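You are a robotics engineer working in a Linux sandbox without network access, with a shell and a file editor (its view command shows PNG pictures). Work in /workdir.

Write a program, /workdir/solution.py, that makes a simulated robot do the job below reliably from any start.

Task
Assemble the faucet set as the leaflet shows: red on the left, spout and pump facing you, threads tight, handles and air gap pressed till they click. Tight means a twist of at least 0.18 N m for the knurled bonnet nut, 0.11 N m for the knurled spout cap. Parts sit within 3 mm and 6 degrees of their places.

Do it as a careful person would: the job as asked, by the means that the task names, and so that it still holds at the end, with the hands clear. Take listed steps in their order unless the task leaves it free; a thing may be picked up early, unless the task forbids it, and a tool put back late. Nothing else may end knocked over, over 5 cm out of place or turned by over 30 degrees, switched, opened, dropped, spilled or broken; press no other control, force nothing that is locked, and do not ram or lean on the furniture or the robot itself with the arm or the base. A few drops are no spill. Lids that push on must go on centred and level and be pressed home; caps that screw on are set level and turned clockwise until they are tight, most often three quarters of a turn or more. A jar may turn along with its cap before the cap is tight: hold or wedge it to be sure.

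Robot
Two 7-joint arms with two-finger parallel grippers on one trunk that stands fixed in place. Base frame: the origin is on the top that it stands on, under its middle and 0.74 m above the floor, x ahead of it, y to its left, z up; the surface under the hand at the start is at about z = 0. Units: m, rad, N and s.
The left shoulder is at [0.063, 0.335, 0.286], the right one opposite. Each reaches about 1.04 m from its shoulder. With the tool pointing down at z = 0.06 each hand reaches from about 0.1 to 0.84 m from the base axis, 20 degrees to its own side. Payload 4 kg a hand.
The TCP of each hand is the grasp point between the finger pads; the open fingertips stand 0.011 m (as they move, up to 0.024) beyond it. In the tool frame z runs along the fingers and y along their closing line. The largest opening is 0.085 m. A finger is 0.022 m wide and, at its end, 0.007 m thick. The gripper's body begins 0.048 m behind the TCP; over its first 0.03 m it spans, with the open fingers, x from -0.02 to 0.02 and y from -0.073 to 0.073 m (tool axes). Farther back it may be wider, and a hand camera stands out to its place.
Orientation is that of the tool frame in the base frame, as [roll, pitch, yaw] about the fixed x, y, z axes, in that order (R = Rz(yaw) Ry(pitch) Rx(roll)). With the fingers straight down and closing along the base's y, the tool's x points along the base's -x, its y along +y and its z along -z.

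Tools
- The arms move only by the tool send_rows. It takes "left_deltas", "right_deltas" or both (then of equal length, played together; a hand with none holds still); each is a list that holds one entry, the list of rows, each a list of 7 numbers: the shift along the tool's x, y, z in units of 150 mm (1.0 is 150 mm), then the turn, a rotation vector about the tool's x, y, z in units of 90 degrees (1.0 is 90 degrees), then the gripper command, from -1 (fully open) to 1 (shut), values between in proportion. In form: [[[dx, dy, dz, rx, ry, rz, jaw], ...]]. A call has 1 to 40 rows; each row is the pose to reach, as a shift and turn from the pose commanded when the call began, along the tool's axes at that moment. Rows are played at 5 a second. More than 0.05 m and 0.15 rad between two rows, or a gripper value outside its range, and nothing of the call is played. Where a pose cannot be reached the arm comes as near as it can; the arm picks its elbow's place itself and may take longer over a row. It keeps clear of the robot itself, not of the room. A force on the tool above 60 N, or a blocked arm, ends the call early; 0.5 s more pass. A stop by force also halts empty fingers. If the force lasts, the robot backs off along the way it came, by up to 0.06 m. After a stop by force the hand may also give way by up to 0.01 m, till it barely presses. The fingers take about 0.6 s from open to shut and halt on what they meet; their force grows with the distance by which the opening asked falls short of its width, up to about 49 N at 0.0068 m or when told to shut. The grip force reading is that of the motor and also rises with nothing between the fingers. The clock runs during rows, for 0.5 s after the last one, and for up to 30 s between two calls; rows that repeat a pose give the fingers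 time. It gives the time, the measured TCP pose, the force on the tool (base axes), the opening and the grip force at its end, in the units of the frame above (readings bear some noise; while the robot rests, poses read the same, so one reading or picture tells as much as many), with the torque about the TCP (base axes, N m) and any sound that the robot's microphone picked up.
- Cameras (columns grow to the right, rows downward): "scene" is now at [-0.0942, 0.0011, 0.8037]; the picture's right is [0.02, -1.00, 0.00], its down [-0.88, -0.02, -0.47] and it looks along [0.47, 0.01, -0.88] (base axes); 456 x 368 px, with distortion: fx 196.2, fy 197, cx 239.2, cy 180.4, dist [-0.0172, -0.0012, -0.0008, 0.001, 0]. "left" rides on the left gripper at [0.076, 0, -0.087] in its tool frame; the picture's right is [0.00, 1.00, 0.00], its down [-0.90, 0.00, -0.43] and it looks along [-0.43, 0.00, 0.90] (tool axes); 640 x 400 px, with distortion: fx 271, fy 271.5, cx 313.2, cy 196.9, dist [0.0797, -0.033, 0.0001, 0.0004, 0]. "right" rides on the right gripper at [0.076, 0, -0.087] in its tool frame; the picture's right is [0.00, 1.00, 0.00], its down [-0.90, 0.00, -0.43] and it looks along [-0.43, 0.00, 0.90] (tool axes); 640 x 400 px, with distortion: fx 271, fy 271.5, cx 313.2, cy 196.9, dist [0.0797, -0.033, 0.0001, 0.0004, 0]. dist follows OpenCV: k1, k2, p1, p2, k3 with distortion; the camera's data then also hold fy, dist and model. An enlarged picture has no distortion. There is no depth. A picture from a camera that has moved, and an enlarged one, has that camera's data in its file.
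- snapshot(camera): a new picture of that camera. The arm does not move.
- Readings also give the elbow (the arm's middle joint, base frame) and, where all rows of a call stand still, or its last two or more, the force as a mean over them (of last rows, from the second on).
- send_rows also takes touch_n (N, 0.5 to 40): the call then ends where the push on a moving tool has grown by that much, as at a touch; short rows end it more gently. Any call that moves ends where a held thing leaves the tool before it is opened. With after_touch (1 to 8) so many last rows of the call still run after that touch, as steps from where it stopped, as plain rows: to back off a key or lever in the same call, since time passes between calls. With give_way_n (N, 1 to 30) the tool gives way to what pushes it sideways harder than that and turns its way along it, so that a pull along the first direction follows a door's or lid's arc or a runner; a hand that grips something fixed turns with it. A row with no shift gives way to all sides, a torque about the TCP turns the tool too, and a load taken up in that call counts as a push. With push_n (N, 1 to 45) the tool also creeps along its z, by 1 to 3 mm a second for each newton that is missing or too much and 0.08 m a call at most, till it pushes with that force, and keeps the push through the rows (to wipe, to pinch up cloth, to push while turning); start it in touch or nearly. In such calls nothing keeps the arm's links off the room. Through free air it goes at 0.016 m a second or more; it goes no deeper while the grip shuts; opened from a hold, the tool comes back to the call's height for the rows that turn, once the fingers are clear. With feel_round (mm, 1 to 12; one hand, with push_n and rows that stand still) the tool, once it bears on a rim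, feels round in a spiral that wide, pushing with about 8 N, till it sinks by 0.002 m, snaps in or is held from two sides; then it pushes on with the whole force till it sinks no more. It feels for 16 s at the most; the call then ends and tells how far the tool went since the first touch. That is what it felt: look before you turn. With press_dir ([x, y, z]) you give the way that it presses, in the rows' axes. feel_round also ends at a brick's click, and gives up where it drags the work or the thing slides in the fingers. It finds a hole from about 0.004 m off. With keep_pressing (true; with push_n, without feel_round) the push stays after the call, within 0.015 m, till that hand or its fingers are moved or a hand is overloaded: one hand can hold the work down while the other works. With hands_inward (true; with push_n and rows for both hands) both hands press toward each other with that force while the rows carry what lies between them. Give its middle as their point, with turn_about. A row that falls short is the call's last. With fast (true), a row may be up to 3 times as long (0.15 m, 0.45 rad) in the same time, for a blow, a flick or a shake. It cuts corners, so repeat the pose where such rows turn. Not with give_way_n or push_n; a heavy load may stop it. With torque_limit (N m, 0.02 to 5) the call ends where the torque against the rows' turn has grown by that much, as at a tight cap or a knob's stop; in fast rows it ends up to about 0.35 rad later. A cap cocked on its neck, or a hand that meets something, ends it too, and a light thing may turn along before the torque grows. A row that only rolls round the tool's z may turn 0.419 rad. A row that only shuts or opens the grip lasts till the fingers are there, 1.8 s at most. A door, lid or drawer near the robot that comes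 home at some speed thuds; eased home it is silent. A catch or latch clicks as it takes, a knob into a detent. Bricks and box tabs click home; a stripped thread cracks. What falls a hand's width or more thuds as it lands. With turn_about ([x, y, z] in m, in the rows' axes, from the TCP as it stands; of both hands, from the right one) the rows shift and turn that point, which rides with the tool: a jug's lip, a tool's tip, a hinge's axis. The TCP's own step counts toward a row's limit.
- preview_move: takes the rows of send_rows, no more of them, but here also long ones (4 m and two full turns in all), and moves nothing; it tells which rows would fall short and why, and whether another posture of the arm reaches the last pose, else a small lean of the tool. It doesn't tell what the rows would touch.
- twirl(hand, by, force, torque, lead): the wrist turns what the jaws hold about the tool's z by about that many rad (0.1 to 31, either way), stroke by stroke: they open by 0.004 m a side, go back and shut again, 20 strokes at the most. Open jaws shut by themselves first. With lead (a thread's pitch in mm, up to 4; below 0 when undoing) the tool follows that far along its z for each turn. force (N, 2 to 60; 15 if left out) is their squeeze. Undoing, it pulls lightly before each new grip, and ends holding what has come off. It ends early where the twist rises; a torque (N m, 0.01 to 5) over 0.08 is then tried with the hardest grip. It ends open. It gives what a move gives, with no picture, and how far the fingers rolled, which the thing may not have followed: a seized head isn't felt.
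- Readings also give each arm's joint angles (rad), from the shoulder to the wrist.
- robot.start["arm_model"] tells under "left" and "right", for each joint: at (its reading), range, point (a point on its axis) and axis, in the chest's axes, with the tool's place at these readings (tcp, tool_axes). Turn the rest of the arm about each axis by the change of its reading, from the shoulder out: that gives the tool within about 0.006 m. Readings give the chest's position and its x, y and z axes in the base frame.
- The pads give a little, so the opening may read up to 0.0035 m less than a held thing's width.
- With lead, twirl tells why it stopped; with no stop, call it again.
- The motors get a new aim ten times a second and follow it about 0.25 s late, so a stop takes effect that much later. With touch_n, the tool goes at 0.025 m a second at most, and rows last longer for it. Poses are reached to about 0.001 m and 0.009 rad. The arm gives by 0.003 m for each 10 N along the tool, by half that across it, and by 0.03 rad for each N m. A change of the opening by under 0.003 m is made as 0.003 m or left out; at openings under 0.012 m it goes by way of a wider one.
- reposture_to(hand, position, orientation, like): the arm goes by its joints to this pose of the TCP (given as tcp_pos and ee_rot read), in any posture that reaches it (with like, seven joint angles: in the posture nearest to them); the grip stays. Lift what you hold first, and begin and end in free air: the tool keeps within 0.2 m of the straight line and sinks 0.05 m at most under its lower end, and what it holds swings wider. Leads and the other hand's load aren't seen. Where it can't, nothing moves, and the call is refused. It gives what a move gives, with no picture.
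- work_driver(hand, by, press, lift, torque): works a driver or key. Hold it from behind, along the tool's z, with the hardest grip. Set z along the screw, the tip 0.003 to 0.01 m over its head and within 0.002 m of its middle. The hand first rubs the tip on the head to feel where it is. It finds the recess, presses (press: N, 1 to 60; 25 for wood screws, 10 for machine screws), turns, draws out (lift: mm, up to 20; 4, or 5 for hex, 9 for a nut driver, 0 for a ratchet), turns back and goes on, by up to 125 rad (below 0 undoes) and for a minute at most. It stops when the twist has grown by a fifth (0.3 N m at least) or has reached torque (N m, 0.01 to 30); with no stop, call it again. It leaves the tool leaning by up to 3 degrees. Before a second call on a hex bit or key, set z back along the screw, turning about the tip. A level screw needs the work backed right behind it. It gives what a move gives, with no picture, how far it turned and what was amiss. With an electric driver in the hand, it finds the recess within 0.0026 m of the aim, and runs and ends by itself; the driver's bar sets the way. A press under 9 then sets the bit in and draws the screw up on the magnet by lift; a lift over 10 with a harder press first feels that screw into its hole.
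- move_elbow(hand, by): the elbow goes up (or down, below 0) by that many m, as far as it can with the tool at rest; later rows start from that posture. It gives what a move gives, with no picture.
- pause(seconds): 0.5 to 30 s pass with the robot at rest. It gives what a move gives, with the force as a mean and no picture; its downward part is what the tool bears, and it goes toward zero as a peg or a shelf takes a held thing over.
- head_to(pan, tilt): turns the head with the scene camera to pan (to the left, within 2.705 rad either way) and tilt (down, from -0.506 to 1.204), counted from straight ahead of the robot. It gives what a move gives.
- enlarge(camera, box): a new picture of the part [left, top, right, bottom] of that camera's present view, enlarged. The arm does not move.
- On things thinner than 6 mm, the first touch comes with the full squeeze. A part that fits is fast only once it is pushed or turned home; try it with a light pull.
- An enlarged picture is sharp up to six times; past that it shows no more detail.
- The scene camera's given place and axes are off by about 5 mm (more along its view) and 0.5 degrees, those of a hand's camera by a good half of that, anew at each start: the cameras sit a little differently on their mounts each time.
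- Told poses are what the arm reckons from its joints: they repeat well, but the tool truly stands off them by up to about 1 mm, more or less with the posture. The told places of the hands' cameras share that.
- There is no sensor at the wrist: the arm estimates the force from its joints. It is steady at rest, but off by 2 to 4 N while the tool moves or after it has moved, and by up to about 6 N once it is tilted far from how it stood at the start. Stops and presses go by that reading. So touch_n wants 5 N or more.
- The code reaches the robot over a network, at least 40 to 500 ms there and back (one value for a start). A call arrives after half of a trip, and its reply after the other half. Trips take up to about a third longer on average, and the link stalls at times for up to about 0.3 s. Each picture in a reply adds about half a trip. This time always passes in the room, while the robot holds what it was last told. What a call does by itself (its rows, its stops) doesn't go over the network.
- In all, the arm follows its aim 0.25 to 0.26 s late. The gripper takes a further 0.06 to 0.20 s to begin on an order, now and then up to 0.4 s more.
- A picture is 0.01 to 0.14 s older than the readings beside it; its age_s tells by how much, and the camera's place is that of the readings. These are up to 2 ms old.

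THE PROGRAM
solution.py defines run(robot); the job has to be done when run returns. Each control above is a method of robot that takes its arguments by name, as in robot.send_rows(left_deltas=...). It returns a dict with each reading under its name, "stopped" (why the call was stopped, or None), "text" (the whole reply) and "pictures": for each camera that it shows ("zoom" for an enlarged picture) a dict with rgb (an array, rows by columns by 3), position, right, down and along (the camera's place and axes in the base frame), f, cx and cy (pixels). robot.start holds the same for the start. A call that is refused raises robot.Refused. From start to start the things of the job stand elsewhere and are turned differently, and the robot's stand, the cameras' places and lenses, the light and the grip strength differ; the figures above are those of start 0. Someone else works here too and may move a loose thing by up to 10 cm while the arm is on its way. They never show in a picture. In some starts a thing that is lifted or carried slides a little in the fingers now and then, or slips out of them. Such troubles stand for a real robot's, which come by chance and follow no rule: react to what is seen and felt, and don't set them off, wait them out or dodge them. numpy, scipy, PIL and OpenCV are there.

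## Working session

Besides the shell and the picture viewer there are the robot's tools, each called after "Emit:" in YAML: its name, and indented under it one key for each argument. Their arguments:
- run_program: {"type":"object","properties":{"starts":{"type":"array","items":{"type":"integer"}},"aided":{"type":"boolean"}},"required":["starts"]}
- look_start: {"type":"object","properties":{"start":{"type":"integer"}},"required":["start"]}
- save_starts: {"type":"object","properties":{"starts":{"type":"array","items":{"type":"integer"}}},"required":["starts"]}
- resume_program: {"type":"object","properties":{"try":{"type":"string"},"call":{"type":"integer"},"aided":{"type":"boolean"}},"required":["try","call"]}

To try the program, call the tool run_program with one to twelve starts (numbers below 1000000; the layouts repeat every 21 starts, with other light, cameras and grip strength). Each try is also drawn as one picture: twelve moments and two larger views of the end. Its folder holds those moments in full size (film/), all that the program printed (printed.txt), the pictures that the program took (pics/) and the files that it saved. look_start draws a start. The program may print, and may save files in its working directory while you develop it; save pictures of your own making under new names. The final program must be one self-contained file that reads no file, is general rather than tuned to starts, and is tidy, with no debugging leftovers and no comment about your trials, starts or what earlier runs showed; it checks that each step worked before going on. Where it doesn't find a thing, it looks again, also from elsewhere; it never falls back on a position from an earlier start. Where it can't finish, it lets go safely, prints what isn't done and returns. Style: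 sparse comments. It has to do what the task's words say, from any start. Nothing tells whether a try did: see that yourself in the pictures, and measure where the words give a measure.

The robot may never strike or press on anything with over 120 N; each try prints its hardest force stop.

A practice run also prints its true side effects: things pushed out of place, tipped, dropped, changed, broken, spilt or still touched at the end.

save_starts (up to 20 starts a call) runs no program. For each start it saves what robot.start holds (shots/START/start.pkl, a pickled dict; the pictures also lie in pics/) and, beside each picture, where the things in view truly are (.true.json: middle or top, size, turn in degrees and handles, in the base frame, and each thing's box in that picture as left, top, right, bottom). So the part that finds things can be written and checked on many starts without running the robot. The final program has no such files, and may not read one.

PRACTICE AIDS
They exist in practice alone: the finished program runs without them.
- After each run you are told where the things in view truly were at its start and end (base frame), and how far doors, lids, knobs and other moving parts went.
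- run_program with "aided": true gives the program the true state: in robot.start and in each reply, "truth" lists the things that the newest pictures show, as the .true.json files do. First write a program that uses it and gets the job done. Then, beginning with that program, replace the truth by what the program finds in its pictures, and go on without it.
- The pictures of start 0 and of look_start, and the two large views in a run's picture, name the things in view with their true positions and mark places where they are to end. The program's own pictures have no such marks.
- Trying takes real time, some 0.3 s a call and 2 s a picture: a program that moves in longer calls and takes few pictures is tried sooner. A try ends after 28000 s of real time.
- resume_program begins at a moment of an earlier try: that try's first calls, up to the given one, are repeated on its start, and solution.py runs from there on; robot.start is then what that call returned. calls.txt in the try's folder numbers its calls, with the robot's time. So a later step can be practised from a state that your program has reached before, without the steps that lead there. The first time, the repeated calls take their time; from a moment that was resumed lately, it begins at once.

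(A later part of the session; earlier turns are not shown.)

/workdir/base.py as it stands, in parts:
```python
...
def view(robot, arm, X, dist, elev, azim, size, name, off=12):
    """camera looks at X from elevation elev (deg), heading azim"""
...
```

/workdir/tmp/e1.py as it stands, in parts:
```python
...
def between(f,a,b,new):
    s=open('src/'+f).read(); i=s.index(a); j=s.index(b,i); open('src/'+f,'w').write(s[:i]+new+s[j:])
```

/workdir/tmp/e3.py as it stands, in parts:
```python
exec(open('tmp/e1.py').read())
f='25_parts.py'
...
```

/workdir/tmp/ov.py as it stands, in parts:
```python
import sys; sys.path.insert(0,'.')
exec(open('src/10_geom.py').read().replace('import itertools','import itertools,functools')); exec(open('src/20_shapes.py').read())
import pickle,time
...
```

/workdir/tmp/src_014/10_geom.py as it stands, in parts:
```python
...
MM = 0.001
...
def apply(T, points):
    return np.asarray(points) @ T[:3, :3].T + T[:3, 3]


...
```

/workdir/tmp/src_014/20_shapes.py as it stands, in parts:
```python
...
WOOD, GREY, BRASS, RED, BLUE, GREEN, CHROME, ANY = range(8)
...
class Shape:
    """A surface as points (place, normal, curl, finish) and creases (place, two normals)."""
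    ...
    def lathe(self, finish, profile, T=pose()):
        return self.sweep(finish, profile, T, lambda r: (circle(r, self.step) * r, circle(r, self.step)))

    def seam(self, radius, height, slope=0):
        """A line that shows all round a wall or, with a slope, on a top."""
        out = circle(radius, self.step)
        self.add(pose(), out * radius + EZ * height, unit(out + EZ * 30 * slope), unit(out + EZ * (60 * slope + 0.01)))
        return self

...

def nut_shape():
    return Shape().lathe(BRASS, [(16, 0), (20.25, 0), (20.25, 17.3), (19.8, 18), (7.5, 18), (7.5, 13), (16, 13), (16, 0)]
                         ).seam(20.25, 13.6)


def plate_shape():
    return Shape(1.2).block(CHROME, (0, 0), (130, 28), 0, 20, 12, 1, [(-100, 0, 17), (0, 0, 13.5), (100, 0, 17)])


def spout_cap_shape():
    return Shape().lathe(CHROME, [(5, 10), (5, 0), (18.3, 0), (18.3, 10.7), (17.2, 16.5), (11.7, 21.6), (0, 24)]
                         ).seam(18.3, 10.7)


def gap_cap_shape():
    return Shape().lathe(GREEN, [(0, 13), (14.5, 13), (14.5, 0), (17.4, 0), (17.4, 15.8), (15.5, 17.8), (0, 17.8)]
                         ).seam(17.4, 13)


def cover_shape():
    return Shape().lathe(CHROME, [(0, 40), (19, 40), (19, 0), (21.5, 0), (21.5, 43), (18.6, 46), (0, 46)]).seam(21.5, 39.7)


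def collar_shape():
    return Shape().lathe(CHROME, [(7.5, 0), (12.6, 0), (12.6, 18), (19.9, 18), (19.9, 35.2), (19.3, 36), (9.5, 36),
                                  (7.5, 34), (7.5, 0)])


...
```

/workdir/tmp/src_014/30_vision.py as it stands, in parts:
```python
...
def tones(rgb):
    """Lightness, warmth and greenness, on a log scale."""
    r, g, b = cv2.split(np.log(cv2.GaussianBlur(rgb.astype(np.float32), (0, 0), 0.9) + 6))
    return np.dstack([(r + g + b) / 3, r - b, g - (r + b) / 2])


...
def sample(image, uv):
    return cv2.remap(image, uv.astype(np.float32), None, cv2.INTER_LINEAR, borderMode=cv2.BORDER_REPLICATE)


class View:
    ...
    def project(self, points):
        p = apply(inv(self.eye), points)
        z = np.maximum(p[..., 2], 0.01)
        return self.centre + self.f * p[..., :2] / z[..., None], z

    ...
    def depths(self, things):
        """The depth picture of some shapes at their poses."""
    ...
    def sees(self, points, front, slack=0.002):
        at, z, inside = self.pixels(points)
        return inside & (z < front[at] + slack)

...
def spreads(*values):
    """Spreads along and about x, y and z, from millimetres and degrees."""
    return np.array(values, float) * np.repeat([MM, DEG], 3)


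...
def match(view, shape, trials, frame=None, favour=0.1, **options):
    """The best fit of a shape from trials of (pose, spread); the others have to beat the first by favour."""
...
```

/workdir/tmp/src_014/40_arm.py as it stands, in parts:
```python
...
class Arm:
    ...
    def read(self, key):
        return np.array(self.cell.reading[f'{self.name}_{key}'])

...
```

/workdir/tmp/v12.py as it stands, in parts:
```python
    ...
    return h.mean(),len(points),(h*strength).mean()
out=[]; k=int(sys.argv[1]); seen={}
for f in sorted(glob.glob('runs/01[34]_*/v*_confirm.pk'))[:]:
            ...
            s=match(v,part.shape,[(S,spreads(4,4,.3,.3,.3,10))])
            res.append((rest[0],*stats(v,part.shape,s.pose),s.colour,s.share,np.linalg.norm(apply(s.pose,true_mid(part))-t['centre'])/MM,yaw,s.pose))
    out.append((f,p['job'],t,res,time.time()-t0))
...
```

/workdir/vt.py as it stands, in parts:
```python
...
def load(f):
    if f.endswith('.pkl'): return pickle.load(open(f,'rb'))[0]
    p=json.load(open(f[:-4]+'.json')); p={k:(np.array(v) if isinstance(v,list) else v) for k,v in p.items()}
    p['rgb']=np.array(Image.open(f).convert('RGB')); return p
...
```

View /workdir/tmp/a.png

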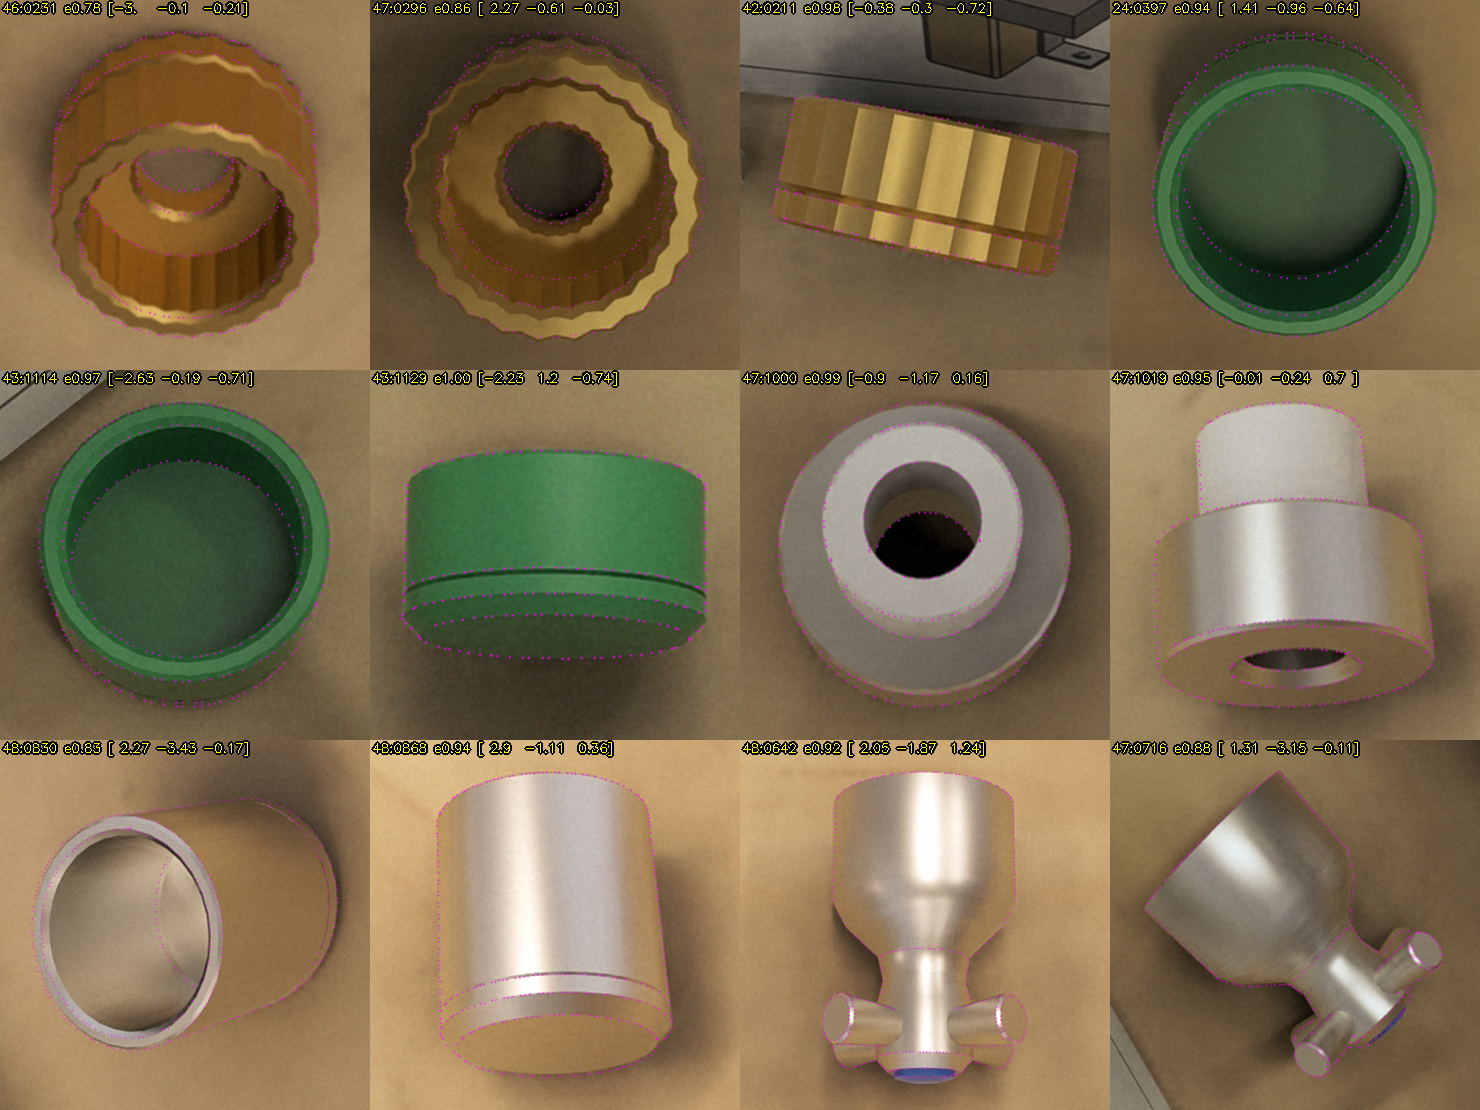

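```bash
cd /workdir && cat tmp/e1.py && python3 - <<'E'
exec(open('tmp/e1.py').read())
f='src/20_shapes.py'
between(f,"def nut_shape():","def plate_shape():",'''def nut_shape():
    return Shape().lathe(BRASS, [(16.8, 0), (20.25, 0), (20.25, 17.3), (19.8, 18), (7.5, 18), (7.5, 14), (8.5, 13),
                                 (15.8, 13), (15.8, 1), (16.8, 0)]).seam(20.25, 13.5)


''')
between(f,"def spout_cap_shape():","def collar_shape():",'''def spout_cap_shape():
    return Shape().lathe(CHROME, [(0, 10), (5, 10), (5, 1.3), (6.3, 0), (18.3, 0), (18.3, 10.7), (17.3, 16), (16.7, 17),
                                  (11.7, 21.6), (0, 24)]).seam(18.3, 10.7)


def gap_cap_shape():
    return Shape().lathe(GREEN, [(0, 13), (14.4, 13), (14.4, 1), (15.4, 0), (17.4, 0), (17.4, 15.8), (15.5, 17.8),
                                 (0, 17.8)]).seam(17.4, 13)


def cover_shape():
    return Shape().lathe(CHROME, [(0, 40), (18.5, 40), (18.5, 1), (19.5, 0), (21.5, 0), (21.5, 43), (18.6, 46), (0, 46)]
                         ).seam(21.5, 39.7)


''')
s=open('tmp/v12.py').read()
s=s.replace("out=[]; k=",'''def rough(view,shape,T):
    skin=shape.skin[np.abs(shape.skin[:,5])>.999]
    if len(shape.creases): skin=skin[cKDTree(shape.creases[:,:3]).query(skin[:,:3])[0]>.0015]
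    points=apply(T,skin[:,:3]); n=skin[:,3:6]@T[:3,:3].T
    ok=(((view.eye[:3,3]-points)*n).sum(1)>0)&view.sees(points,np.minimum(view.front,view.depths([(shape,T)])))
    if ok.sum()<20: return 0,0,0
    uv,z=view.project(points[ok]); px=view.f*MM/z.mean()
    L=view.tones[...,0]; G=cv2.GaussianBlur(L,(0,0),max(.3*px,.5))
    g=np.hypot(cv2.Sobel(G,-1,1,0),cv2.Sobel(G,-1,0,1))/8*px
    g=sample(g,uv[None])[0]
    return ok.sum()*shape.step**2,np.minimum(g,.1).mean(),ramp(g,.02,.06).mean()
out=[]; k=''').replace("res.append((rest[0],","s=match(v,part.shape,[(s.pose,spreads(1.5,1.5,.3,.3,.3,4))])\n            res.append((rest[0],").replace(",yaw,s.pose))",",yaw,*rough(v,part.shape,s.pose),s.pose))")
open('tmp/v12.py','w').write(s)
E
export OMP_NUM_THREADS=1; (timeout 560 python3 tmp/v12.py 0 & timeout 560 python3 tmp/v12.py 1; wait) 2>&1 | tail -3
cat > tmp/v12s.py <<'E'
import pickle,numpy as np,collections
D=pickle.load(open('tmp/d0.pk','rb'))+pickle.load(open('tmp/d1.pk','rb'))
cl=lambda t: 0 if t<30 else 2 if t>150 else 1
ramp=lambda x,a,b: np.clip((x-a)/(b-a),0,1)
m=lambda r:(r[3]-.2)*r[2]**.5*ramp(r[4],-.5,.5)
S=collections.defaultdict(list)
for f,job,t,res,_ in D:
    b=max([r for r in res if cl(r[0])==cl(t['tilt'])],key=m)
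    if b[6]>7 or cl(t['tilt'])==1 or 'cartr' in job or 'handle' in job: continue
    o=max([r for r in res if cl(r[0])==2-cl(t['tilt'])],key=m)
    S[job.replace('hot ','').replace('cold ',''),t['tilt']].append((m(b),m(o),m(b)-m(o),b[10],o[10]))
np.set_printoptions(precision=2,suppress=True,linewidth=200)
for k in sorted(S): a=np.array(S[k]); print(k,len(a),'min',a.min(0),'med',np.median(a,0),'max',a.max(0))
E
python3 tmp/v12s.py
```

```text
import re
def sub(f,a,b,n=1):
    s=open('src/'+f).read(); assert s.count(a)>=1,(f,a); assert n!=1 or s.count(a)==1,(f,a,s.count(a)); open('src/'+f,'w').write(s.replace(a,b))

def between(f,a,b,new):
    s=open('src/'+f).read(); i=s.index(a); j=s.index(b,i); open('src/'+f,'w').write(s[:i]+new+s[j:])
169 0.7831745091274646
214 0.8345675914087028Traceback (most recent call last):
  File "<stdin>", line 3, in <module>
  File "<string>", line 6, in between
FileNotFoundError: [Errno 2] No such file or directory: 'src/src/20_shapes.py'
Traceback (most recent call last):
  File "/workdir/tmp/v12s.py", line 11, in <module>
    S[job.replace('hot ','').replace('cold ',''),t['tilt']].append((m(b),m(o),m(b)-m(o),b[10],o[10]))
                                                                                        ~^^^^
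IndexError: tuple index out of range
```

```bash
cd /workdir; ls; wc -l src/*; cat tmp/e1.py; cat src/10_geom.py src/20_shapes.py src/25_parts.py
```

```text
__pycache__
base.py
build.sh
dev
mont.py
pics
runs
shots
solution.py
src
start0
tmp
vt.py
  102 src/10_geom.py
  227 src/20_shapes.py
  156 src/25_parts.py
  322 src/30_vision.py
  185 src/40_arm.py
  300 src/50_bench.py
  255 src/60_worker.py
  356 src/70_fitter.py
 1903 total
import re
def sub(f,a,b,n=1):
    s=open('src/'+f).read(); assert s.count(a)>=1,(f,a); assert n!=1 or s.count(a)==1,(f,a,s.count(a)); open('src/'+f,'w').write(s.replace(a,b))

def between(f,a,b,new):
    s=open('src/'+f).read(); i=s.index(a); j=s.index(b,i); open('src/'+f,'w').write(s[:i]+new+s[j:])
"""Assembles the kitchen faucet set in the order of its leaflet."""
import contextlib
import dataclasses
import functools
import itertools

import cv2
import numpy as np
from scipy import ndimage
from scipy.optimize import least_squares
from scipy.spatial import cKDTree
from scipy.spatial.transform import Rotation

MM = 0.001
DEG = np.pi / 180
EX, EY, EZ = np.eye(3)


class Trouble(Exception):
    """A step did not work out and may be tried again."""


class Lost(Trouble):
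    """The part is no longer in the fingers."""


# ---------------------------------------------------------------- poses

def unit(v):
    return v / np.maximum(np.linalg.norm(v, axis=-1, keepdims=True), 1e-12)


def wrap(a, period=2 * np.pi):
    return (a + period / 2) % period - period / 2


def pose(p=(0, 0, 0), R=np.eye(3)):
    T = np.eye(4)
    T[:3, :3], T[:3, 3] = R, p
    return T


def shift(x=0.0, y=0.0, z=0.0):
    return pose((x, y, z))


def turn(axis, angle=1.0):
    return pose(R=cv2.Rodrigues(np.asarray(axis, float) * angle)[0])


def inv(T):
    return pose(-T[:3, 3] @ T[:3, :3], T[:3, :3].T)


def apply(T, points):
    return np.asarray(points) @ T[:3, :3].T + T[:3, 3]


def rotvec(T):
    return Rotation.from_matrix(T[:3, :3]).as_rotvec()


def about(point, T):
    return pose(point) @ T @ pose(-np.asarray(point))


def gap(A, B):
    D = inv(A) @ B
    return np.linalg.norm(D[:3, 3]), np.linalg.norm(rotvec(D))


def near(A, B, far, angle):
    return np.less(gap(A, B), (far, angle)).all()


def blend(A, B, t):
    D = inv(A) @ B
    return A @ pose(D[:3, 3] * t) @ turn(rotvec(D), t)


def yaw_of(T):
    return np.arctan2(T[1, 0], T[0, 0])


def lean_of(T):
    return np.arccos(np.clip(T[2, 2], -1, 1))


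def at_height(T, z):
    return shift(z=z - T[2, 3]) @ T


def box_around(points, half):
    corners = np.array(list(itertools.product((-1, 1), repeat=3))) * half
    return (np.reshape(points, (-1, 1, 3)) + corners).reshape(-1, 3)


def downward(yaw=0.0, tilt=0.0):
    """Fingers down, the camera toward yaw; tilt leans the wrist to the camera's side."""
    return turn(EZ, yaw) @ turn(EY, tilt) @ turn(EX, np.pi)


# ---------------------------------------------------------------- shapes (drawn in mm)

WOOD, GREY, BRASS, RED, BLUE, GREEN, CHROME, ANY = range(8)


def circle(radius, step):
    a = np.linspace(0, 2 * np.pi, max(8, int(2 * np.pi * radius / step)), endpoint=False)
    return np.column_stack([np.cos(a), np.sin(a), 0 * a])


def pointing(origin, direction):
    z = unit(np.asarray(direction, float))
    x = unit(np.cross(EY if abs(z[1]) < 0.9 else EX, z))
    return pose(np.asarray(origin) * MM, np.column_stack([x, np.cross(z, x), z]))


class Shape:
    """A surface as points (place, normal, curl, finish) and creases (place, two normals)."""

    def __init__(self, step=0.8):
        self.step, self.skin, self.creases = step, np.zeros((0, 10)), np.zeros((0, 9))

    def add(self, T, points, *vectors, finish=None):
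        columns = [apply(T, points * MM)] + [np.broadcast_to(v, points.shape) @ T[:3, :3].T for v in vectors]
        if finish is None:
            self.creases = np.vstack([self.creases, np.hstack(columns)])
        else:
            self.skin = np.vstack([self.skin, np.column_stack(columns + [np.full(len(points), finish)])])

    def sweep(self, finish, profile, T, rim):
        """Sweeps a profile of (offset, height), listed with the solid on its left, round a rim."""
        profile = np.array(profile, float)
        normals = unit(np.diff(profile, axis=0)[:, ::-1] * [1, -1])
        for i, (a, b, n) in enumerate(zip(profile, profile[1:], normals)):
            count = int(np.ceil(np.linalg.norm(b - a) / self.step))
            for r, z in a + np.outer((np.arange(count) + 0.5) / count, b - a):
                points, out = rim(r)
                self.add(T, points + EZ * z, out * n[0] + EZ * n[1],
                         (np.roll(out, 1, 0) - out) * n[0] / 2, finish=finish)
            m = normals[i - 1]
            if (i or np.array_equal(a, profile[-1])) and m @ n < 0.85:
                points, out = rim(a[0])
                self.add(T, points + EZ * a[1], out * n[0] + EZ * n[1], out * m[0] + EZ * m[1])
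        return self

    def lathe(self, finish, profile, T=pose()):
        return self.sweep(finish, profile, T, lambda r: (circle(r, self.step) * r, circle(r, self.step)))

    def seam(self, radius, height, slope=0):
        """A line that shows all round a wall or, with a slope, on a top."""
        out = circle(radius, self.step)
        self.add(pose(), out * radius + EZ * height, unit(out + EZ * 30 * slope), unit(out + EZ * (60 * slope + 0.01)))
        return self

    def tube(self, finish, path, radius):
        path = np.array([(x, 0, z) for x, z in path], float)
        for a, b in zip(path, path[1:]):
            self.lathe(finish, [(radius, 0), (radius, np.linalg.norm(b - a))], pointing(a, b - a))
        return self

    def block(self, finish, middle, half, low, high, corner=0.0, bevel=0.1, holes=()):
        """An upright block with rounded corners, a bevelled top and holes of (x, y, radius)."""
        T, inner = shift(middle[0] * MM, middle[1] * MM), np.array(half) - corner
        grid = np.stack(np.meshgrid(*[np.linspace(-h, h, int(2 * h / self.step) + 2) for h in half], 0), -1)
        grid = grid.reshape(-1, 3)
        keep = np.linalg.norm(np.maximum(np.abs(grid[:, :2]) - inner, 0), axis=1) <= max(corner - bevel, 0) + 1e-6
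        for x, y, r in holes:
            keep &= np.hypot(grid[:, 0] - x, grid[:, 1] - y) > r
            self.lathe(finish, [(r + 0.1, high), (r, high), (r, high - 3)], T @ shift(x * MM, y * MM))
        self.add(T, grid[keep] + EZ * high, EZ, 0, finish=finish)
        ends = np.array([(1, 1, 0), (-1, 1, 0), (-1, -1, 0), (1, -1, 0)]) * [*inner, 0]
        points, out = [], []
        for i in range(4):
            count = int(np.linalg.norm(ends[i] - ends[i - 1]) / self.step) + 2
            bend = np.linspace(0, 1, int(1.6 * corner / self.step))
            points += [*np.linspace(ends[i - 1], ends[i], count), *[ends[i]] * len(bend)]
            out += [(np.cos(a), np.sin(a), 0) for a in np.pi / 2 * (i + np.r_[np.zeros(count), bend])]
        points, out = np.array(points), np.array(out)
        profile = [(corner - 0.1, low), (corner, low), (corner, high - bevel), (corner - bevel, high), (corner - bevel - 0.1, high)]
        profile = profile if bevel > 0.1 else profile[:2] + [(corner, high), profile[-1]]
        return self.sweep(finish, profile, T, lambda r: (points + out * r, out))

    @functools.cache
    def hull(self, cell=0.003):
        return thin(self.skin[:, :3], cell)

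    def standing(self, T, height=0.0):
        """The pose T, raised or lowered until the shape's lowest point is at the height."""
        return shift(z=height - apply(T, np.vstack([self.skin[:, :3], self.creases[:, :3]]))[:, 2].min()) @ T


def thin(points, cell):
    return points[np.unique(np.round(points / cell), axis=0, return_index=True)[1]]


def tip_reach(width):
    """How far the fingertips stand beyond the TCP at this opening."""
    return np.sqrt(0.0575 ** 2 - (width / 2 - 0.0055) ** 2) - 0.0328


def by_millimetre(build):
    cached = functools.cache(build)
    return lambda width: cached(int(np.clip(round(width / MM), 0, 85)) * MM)


def finger_blocks(width):
    """Pad, pad holder and link of a finger, each as half width, thickness, back end and front end."""
    tip = tip_reach(width) / MM
    return [(11, 7, tip - 37, tip), (9, 13, tip - 33, tip - 7), (19, 32, -50, tip - 33)]


@by_millimetre
def finger_shape(width):
    shape = Shape(2)
    for (half, thick, low, high), side in itertools.product(finger_blocks(width), (-1, 1)):
        shape.block(ANY, (0, side * (width / MM + thick) / 2), (half, thick / 2), low, high)
    return shape


def pad_shape(width):
    """The edges of the finger pads that the hand's camera sees."""
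    tip, shape = tip_reach(width) / MM, Shape()
    for side in (-1, 1):
        y = side * (width / 2 / MM + np.array([-0.07, 1.42, 6.54]))
        lines = [((10.8, at, tip - 34), (10.8, at, tip - 4), EX, EY) for at in y]
        lines += [((10.8, y[1], z), (10.8, y[2], z), EX, EZ) for z in (tip - 3.2, tip - 37.1)]
        lines += [((-10.8, y[0], tip - 34), (-10.8, y[0], tip - 5), EX, -side * EY),
                  ((-7, y[0], tip), (7, y[0], tip), EZ, -side * EY)]
        for a, b, *normals in lines:
            shape.add(pose(), np.linspace(a, b, 24), *normals)
    return shape


@by_millimetre
def hand_points(width):
    """Points on the hand, its camera and the wrist, with 3 mm to spare behind the fingers."""
    body = Shape(8).block(ANY, (0, 0), (23, 67 + width / MM / 10), -100, -43)
    body.block(ANY, (-7, 0), (51, 42), -150, -76, 20).block(ANY, (70, 0), (32, 20), -125, -73)
    body.lathe(ANY, [(48, -330), (48, -150)])
    return np.vstack([finger_shape(width).hull(0.004), body.hull(0.01)])


@functools.cache
def limb_shape(length):
    return Shape(8).lathe(ANY, [(0, -50), (68, -50), (68, length + 50), (0, length + 50)])


def cartridge_shape(colour):
    shape = Shape().lathe(colour, [(0, 0), (9.4, 0), (10, 0.6), (10, 25.3), (13.5, 25.3), (13.5, 29.4), (7, 29.4)])
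    return shape.lathe(ANY, [(7, 29.4), (7, 40.8), (5.5, 42.4), (4.35, 42.4), (4.35, 62.4), (3.2, 63.6), (0, 63.6)])


def handle_shape(colour):
    shape = Shape().lathe(CHROME, [(0, 22), (22, 22), (22, 0), (25, 0), (24.3, 27), (20.5, 33), (11.4, 41),
                                   (10.5, 47), (11.9, 52), (11.9, 64.3), (9, 67.3), (7.4, 67.3)])
    for d in (EX, EY, -EX, -EY):
        shape.lathe(CHROME, [(4.1, 11.5), (5.4, 28.2), (4.7, 29), (0, 29)], pointing(EZ * 58.5, d))
    return shape.lathe(colour, [(7.4, 67.3), (0, 67.6)]).seam(7.4, 67.3, 1)


def spout_shape():
    shape = Shape().lathe(CHROME, [(12.8, 0), (19, 0), (19, 63.6), (18.4, 64.2), (12.8, 64.2), (12.8, 0)])
    shape.lathe(CHROME, [(10.6, 0), (10.6, 8), (9, 9)], pointing((16, 0, 33.2), (1, 0, 0.17)))
    shape.lathe(CHROME, [(0, 0), (10.5, 0), (10.5, 15), (9, 15)], shift(0.17, 0, 0.046))
    return shape.tube(CHROME, [(24.7, 34.7), (38, 37.4), (58, 43.3), (77.5, 52.3), (97, 63), (116.5, 72.4), (136, 79.1),
                               (153, 82.3), (162, 81.3), (168, 77), (170, 70), (170, 61)], 9)


def pump_shape():
    shape = Shape().lathe(GREY, [(0, 0), (3, 0), (3, 45), (5, 45), (7.1, 47), (7.1, 75)])
    shape.lathe(CHROME, [(7.1, 75), (13, 75), (13, 107), (11.3, 109), (0, 109)])
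    return shape.tube(CHROME, [(13, 100.5), (49, 101.2), (57, 100.5), (63, 97.5), (67.5, 93.3)], 3.5)


def nut_shape():
    return Shape().lathe(BRASS, [(16, 0), (20.25, 0), (20.25, 17.3), (19.8, 18), (7.5, 18), (7.5, 13), (16, 13), (16, 0)]
                         ).seam(20.25, 13.6)


def plate_shape():
    return Shape(1.2).block(CHROME, (0, 0), (130, 28), 0, 20, 12, 1, [(-100, 0, 17), (0, 0, 13.5), (100, 0, 17)])


def spout_cap_shape():
    return Shape().lathe(CHROME, [(5, 10), (5, 0), (18.3, 0), (18.3, 10.7), (17.2, 16.5), (11.7, 21.6), (0, 24)]
                         ).seam(18.3, 10.7)


def gap_cap_shape():
    return Shape().lathe(GREEN, [(0, 13), (14.5, 13), (14.5, 0), (17.4, 0), (17.4, 15.8), (15.5, 17.8), (0, 17.8)]
                         ).seam(17.4, 13)


def cover_shape():
    return Shape().lathe(CHROME, [(0, 40), (19, 40), (19, 0), (21.5, 0), (21.5, 43), (18.6, 46), (0, 46)]).seam(21.5, 39.7)


def collar_shape():
    return Shape().lathe(CHROME, [(7.5, 0), (12.6, 0), (12.6, 18), (19.9, 18), (19.9, 35.2), (19.3, 36), (9.5, 36),
                                  (7.5, 34), (7.5, 0)])


def valve_shape():
    """The valve body and the air gap, about the foot of the spout's post."""
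    shape = Shape().block(BRASS, (0, 0), (14, 114), 87, 92, 3, 3)
    for y in (-0.1, 0.1):
        shape.lathe(BRASS, [(14.8, 92), (14.8, 109.5), (15.4, 110), (15.4, 118.2), (14.5, 119), (11.9, 119),
                            (10.6, 117.5), (10.6, 94), (0, 94)], shift(y=y))
    shape.lathe(BRASS, [(12.3, 92), (12.3, 165), (9.5, 168), (4.8, 168), (4.8, 178), (3.7, 179), (0, 179)])
    shape.seam(12.3, 115).seam(12.3, 154.5)
    return shape.lathe(GREY, [(20, 84), (20, 87), (14, 87), (14, 117), (12, 119), (0, 119)], shift(y=-0.178))


def deck_shape():
    return Shape(2).block(GREY, (0, 0), (60, 220), 64, 84, holes=[(0, 178, 13.5)])


def jig_shape():
    """The deck's feet and the holders that are screwed to the bench beside it."""
    shape = Shape(2).lathe(WOOD, [(11, 10), (11, 35), (0, 35)], shift(0.155, -0.385))
    for middle, half, high in [((-35, 285), (22, 22), 12), ((-35, -285), (22, 22), 12), ((0, 385), (27, 27), 20),
                               ((135, 385), (20, 20), 78), ((155, -385), (30, 30), 10),
                               ((0, 120), (56, 19), 64), ((0, -160), (56, 19), 64)]:
        shape.block(WOOD, middle, half, 0, high)
    return shape


# ---------------------------------------------------------------- parts

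@dataclasses.dataclass
class Hold:
    """Where the pads may take a part: they close along the frame's y, with their tips between z = 0 and height."""
    frame: np.ndarray
    width: float
    height: float
    most_tilt: float = 180
    cost: float = 0.0
    seats: bool = True

    def grips(self):
        for tilt in np.arange(-self.most_tilt, self.most_tilt + 1, 15) * DEG:
            side, down = abs(np.sin(tilt)), abs(np.cos(tilt))
            beyond = 4 * side if down > 0.6 else min(8.0, self.width / 2 - 1)
            z = 11 * side + beyond * down if down > 0.6 or self.height >= 22 else self.height / 2
            z = z if np.cos(tilt) > -0.1 else self.height - z
            for flip in (0, np.pi):
                tool = shift(z=z * MM) @ downward(flip, tilt) @ shift(z=beyond * MM - tip_reach(self.width * MM))
                yield Grip(self.frame @ tool, self.width * MM, self.cost + 1.5 * tilt ** 2, self.seats)


@dataclasses.dataclass
class Grip:
    tool: np.ndarray
    width: float
    cost: float
    seats: bool


@dataclasses.dataclass(eq=False)
class Part:
    name: str
    shape: Shape
    place: tuple            # y and z of its foot on the deck
    entry: float            # how far above its place it begins to go on
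    holds: list
    rests: list             # the tips and spins with which it can lie
    usual: int = 1          # how many of those are to be expected unless it has fallen
    order: int = 0          # of its symmetry; 0 if it is round
    facing: float = 0.0
    torque: float = 0.0
    clicks: bool = False
    sinks: float = 0.0      # from how far above its place it slides home by itself
    stands_off: float = 0.0  # how far above its place it stays until it is turned or pressed home
    stands: list = dataclasses.field(default_factory=list)  # its poses in a holder
    hooks: list = dataclasses.field(default_factory=list)   # holes that a fingertip can drag it by
    pose: np.ndarray = None
    fitted: bool = False
    refuted: list = dataclasses.field(default_factory=list)  # places where it was wrongly thought to be

    def refute(self):
        if self.pose is not None:
            self.refuted.append(self.pose[:3, 3])
        self.pose = None

    def points(self, cell=0.003):
        return apply(self.pose, self.shape.hull(cell))

    @property
    def middle(self):
        return self.points().mean(0)

    @property
    def plain(self):
        """Whether it is round and all chrome, and so easily taken for another such part."""
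        return not self.order and (self.shape.skin[:, 9] == CHROME).all()

    @property
    def twins(self):
        count = self.order or 24
        return [turn(EZ, 2 * np.pi * i / count) for i in range(count)]

    def resting(self, rest):
        """Its pose when it lies so, with its middle over the origin."""
        R = turn(EX, rest[0] * DEG) @ turn(EZ, rest[1] * DEG)
        return self.shape.standing(pose(-apply(R, self.shape.hull(0.001).mean(0))) @ R)

    def settled(self, T, height=0.0):
        """The rest that the part comes to from T."""
        ups = [(turn(EX, tip * DEG) @ turn(EZ, spin * DEG) @ S)[2, :3] for tip, spin in self.rests for S in self.twins]
        up = T[:3, :3] @ max(ups, key=lambda up: up @ T[2, :3])
        tip = turn(unit(np.cross(up, EZ)), np.arccos(min(up[2], 1)))
        return self.shape.standing(about(apply(T, self.shape.hull().mean(0)), tip) @ T, height)

    def yaws(self, T):
        """The turns about the vertical that make the part at T look different."""
        level = abs(T[2, 2]) > 0.98
        if level and not self.order:
            return [0.0]
        span = 2 * np.pi / (self.order if level else 1)
        radius = np.linalg.norm(apply(T, self.shape.hull())[:, :2].std(0))
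        return np.linspace(0, span, int(span * radius / 0.003) + 1, endpoint=False)

    def grips(self):
        found = [grip for hold in self.holds for grip in hold.grips()]
        return [grip for grip in found if (self.order or grip.tool[1, 1] < 0) and self.clears(grip)]

    def clears(self, grip):
        """Whether the hand touches the part with its pads alone."""
        x, y, z = apply(inv(grip.tool), self.shape.hull(0.0015)).T / MM
        out = np.abs(y) - grip.width / 2 / MM
        fingers = [(np.abs(x) < half + 1) & (out > 1) & (out < thick + 5) & (z > low) & (z < high + 1.5)
                   for half, thick, low, high in finger_blocks(grip.width)]
        return not np.any(fingers) and z[np.abs(x) < 26].min() > -42 and z.min() > -70


def hold(z, width, height, x=0.0, yaw=0.0, **options):
    return Hold(shift(x * MM, 0, z * MM) @ turn(EZ, yaw * DEG), width, height, **options)


def sideways(frame, width):
    """Holds on a tube along the frame's x, for a part that lies on its side."""
    return [Hold(frame @ turn(EX, a) @ shift(z=-0.004), width, 8, 30, 1, False) for a in (np.pi / 2, -np.pi / 2)]


def catalogue():
    """The parts in the leaflet's order."""
    tumbles = [(0, 0), (180, 0), (90, 0)]
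    sides = [('hot', RED, 100), ('cold', BLUE, -100)]
    nut = nut_shape()
    parts = [Part(f'{name} cartridge', cartridge_shape(colour), (y, 93.7), 25.3,
                  [hold(31.5, 14, 10, most_tilt=30), hold(44, 9, 19, most_tilt=90, cost=0.5),
                   hold(0, 20, 22, most_tilt=135, seats=False)], [(0, 0), (82, 0), (105, 0)]) for name, colour, y in sides]
    parts.append(Part('deck plate', plate_shape(), (0, 84), 95,
                      [hold(3, 56, 17, x, most_tilt=30, cost=c) for x, c in ((42, 0), (62, 0.6))]
                      + [hold(3, 56, 14, x, cost=c, seats=False) for x, c in ((0, 0), (50, 0.5), (100, 2))]
                      + [hold(3, 19, 14, 120.5, yaw=90, most_tilt=15, cost=5, seats=False)],
                      [(0, 0)], order=2, facing=np.pi / 2, sinks=12, hooks=[(-0.1, 0, 0), (0.1, 0, 0)]))
    parts += [Part(f'{name} bonnet nut', nut, (y, 111), 46.3, [hold(3, 40.5, 12)], tumbles, torque=0.27, stands_off=4.5)
              for name, _, y in sides]
    parts.append(Part('spout', spout_shape(), (0, 104), 75,
                      [hold(29, 18, 20, 55, most_tilt=30), hold(49, 38, 22, yaw=90, most_tilt=60, cost=3),
                       *sideways(shift(0.055, 0, 0.0424) @ turn(EY, -0.33), 18)],
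                      [(90, -3), (-90, 3)], usual=0, order=1, facing=np.pi,
                      stands=[shift(z=0.012) @ turn(EY, 3 * DEG)]))
    parts.append(Part('spout cap', spout_cap_shape(), (0, 169), 10, [hold(2, 36.5, 14)], tumbles,
                      torque=0.18, stands_off=5))
    parts += [Part(f'{name} handle', handle_shape(colour), (y, 105), 52.3,
                   [hold(8, 49, 18, yaw=45), hold(49, 58, 18, most_tilt=45, cost=1.5)],
                   [(0, 0), (180, 0), (90, 45)], order=4, clicks=True, stands_off=3) for name, colour, y in sides]
    parts.append(Part('air gap cap', gap_cap_shape(), (-178, 106), 13, [hold(3, 35, 12)], tumbles,
                      clicks=True, stands_off=3))
    parts.append(Part('pump collar', collar_shape(), (178, 66), 18, [hold(21, 40, 12)], tumbles, sinks=6))
    parts.append(Part('air gap cover', cover_shape(), (-178, 88), 36, [hold(20, 43, 23)], tumbles,
                      clicks=True, stands_off=3))
    crosswise = [hold(z, width, 22, yaw=90 + spin, most_tilt=90, cost=cost, seats=width > 20) for spin in (-7.5, 7.5)
                 for z, width, cost in ((71, 26, 0), (65, 26, 0.3), (50, 14, 1))]
    parts.append(Part('soap pump', pump_shape(), (178, 27), 75,
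                      [*[hold(84, 26, 24, yaw=yaw, most_tilt=30, cost=abs(yaw) / 100) for yaw in (0, 30, -30)],
                       hold(95, 7, 9, 38, most_tilt=30, cost=5), *crosswise, *sideways(shift(0.032, 0, 0.101), 7)],
                      [(90, -7.5), (-90, 7.5)], usual=2, order=1, facing=np.pi, sinks=13, stands=[shift(z=0.003)]))
    return parts
```

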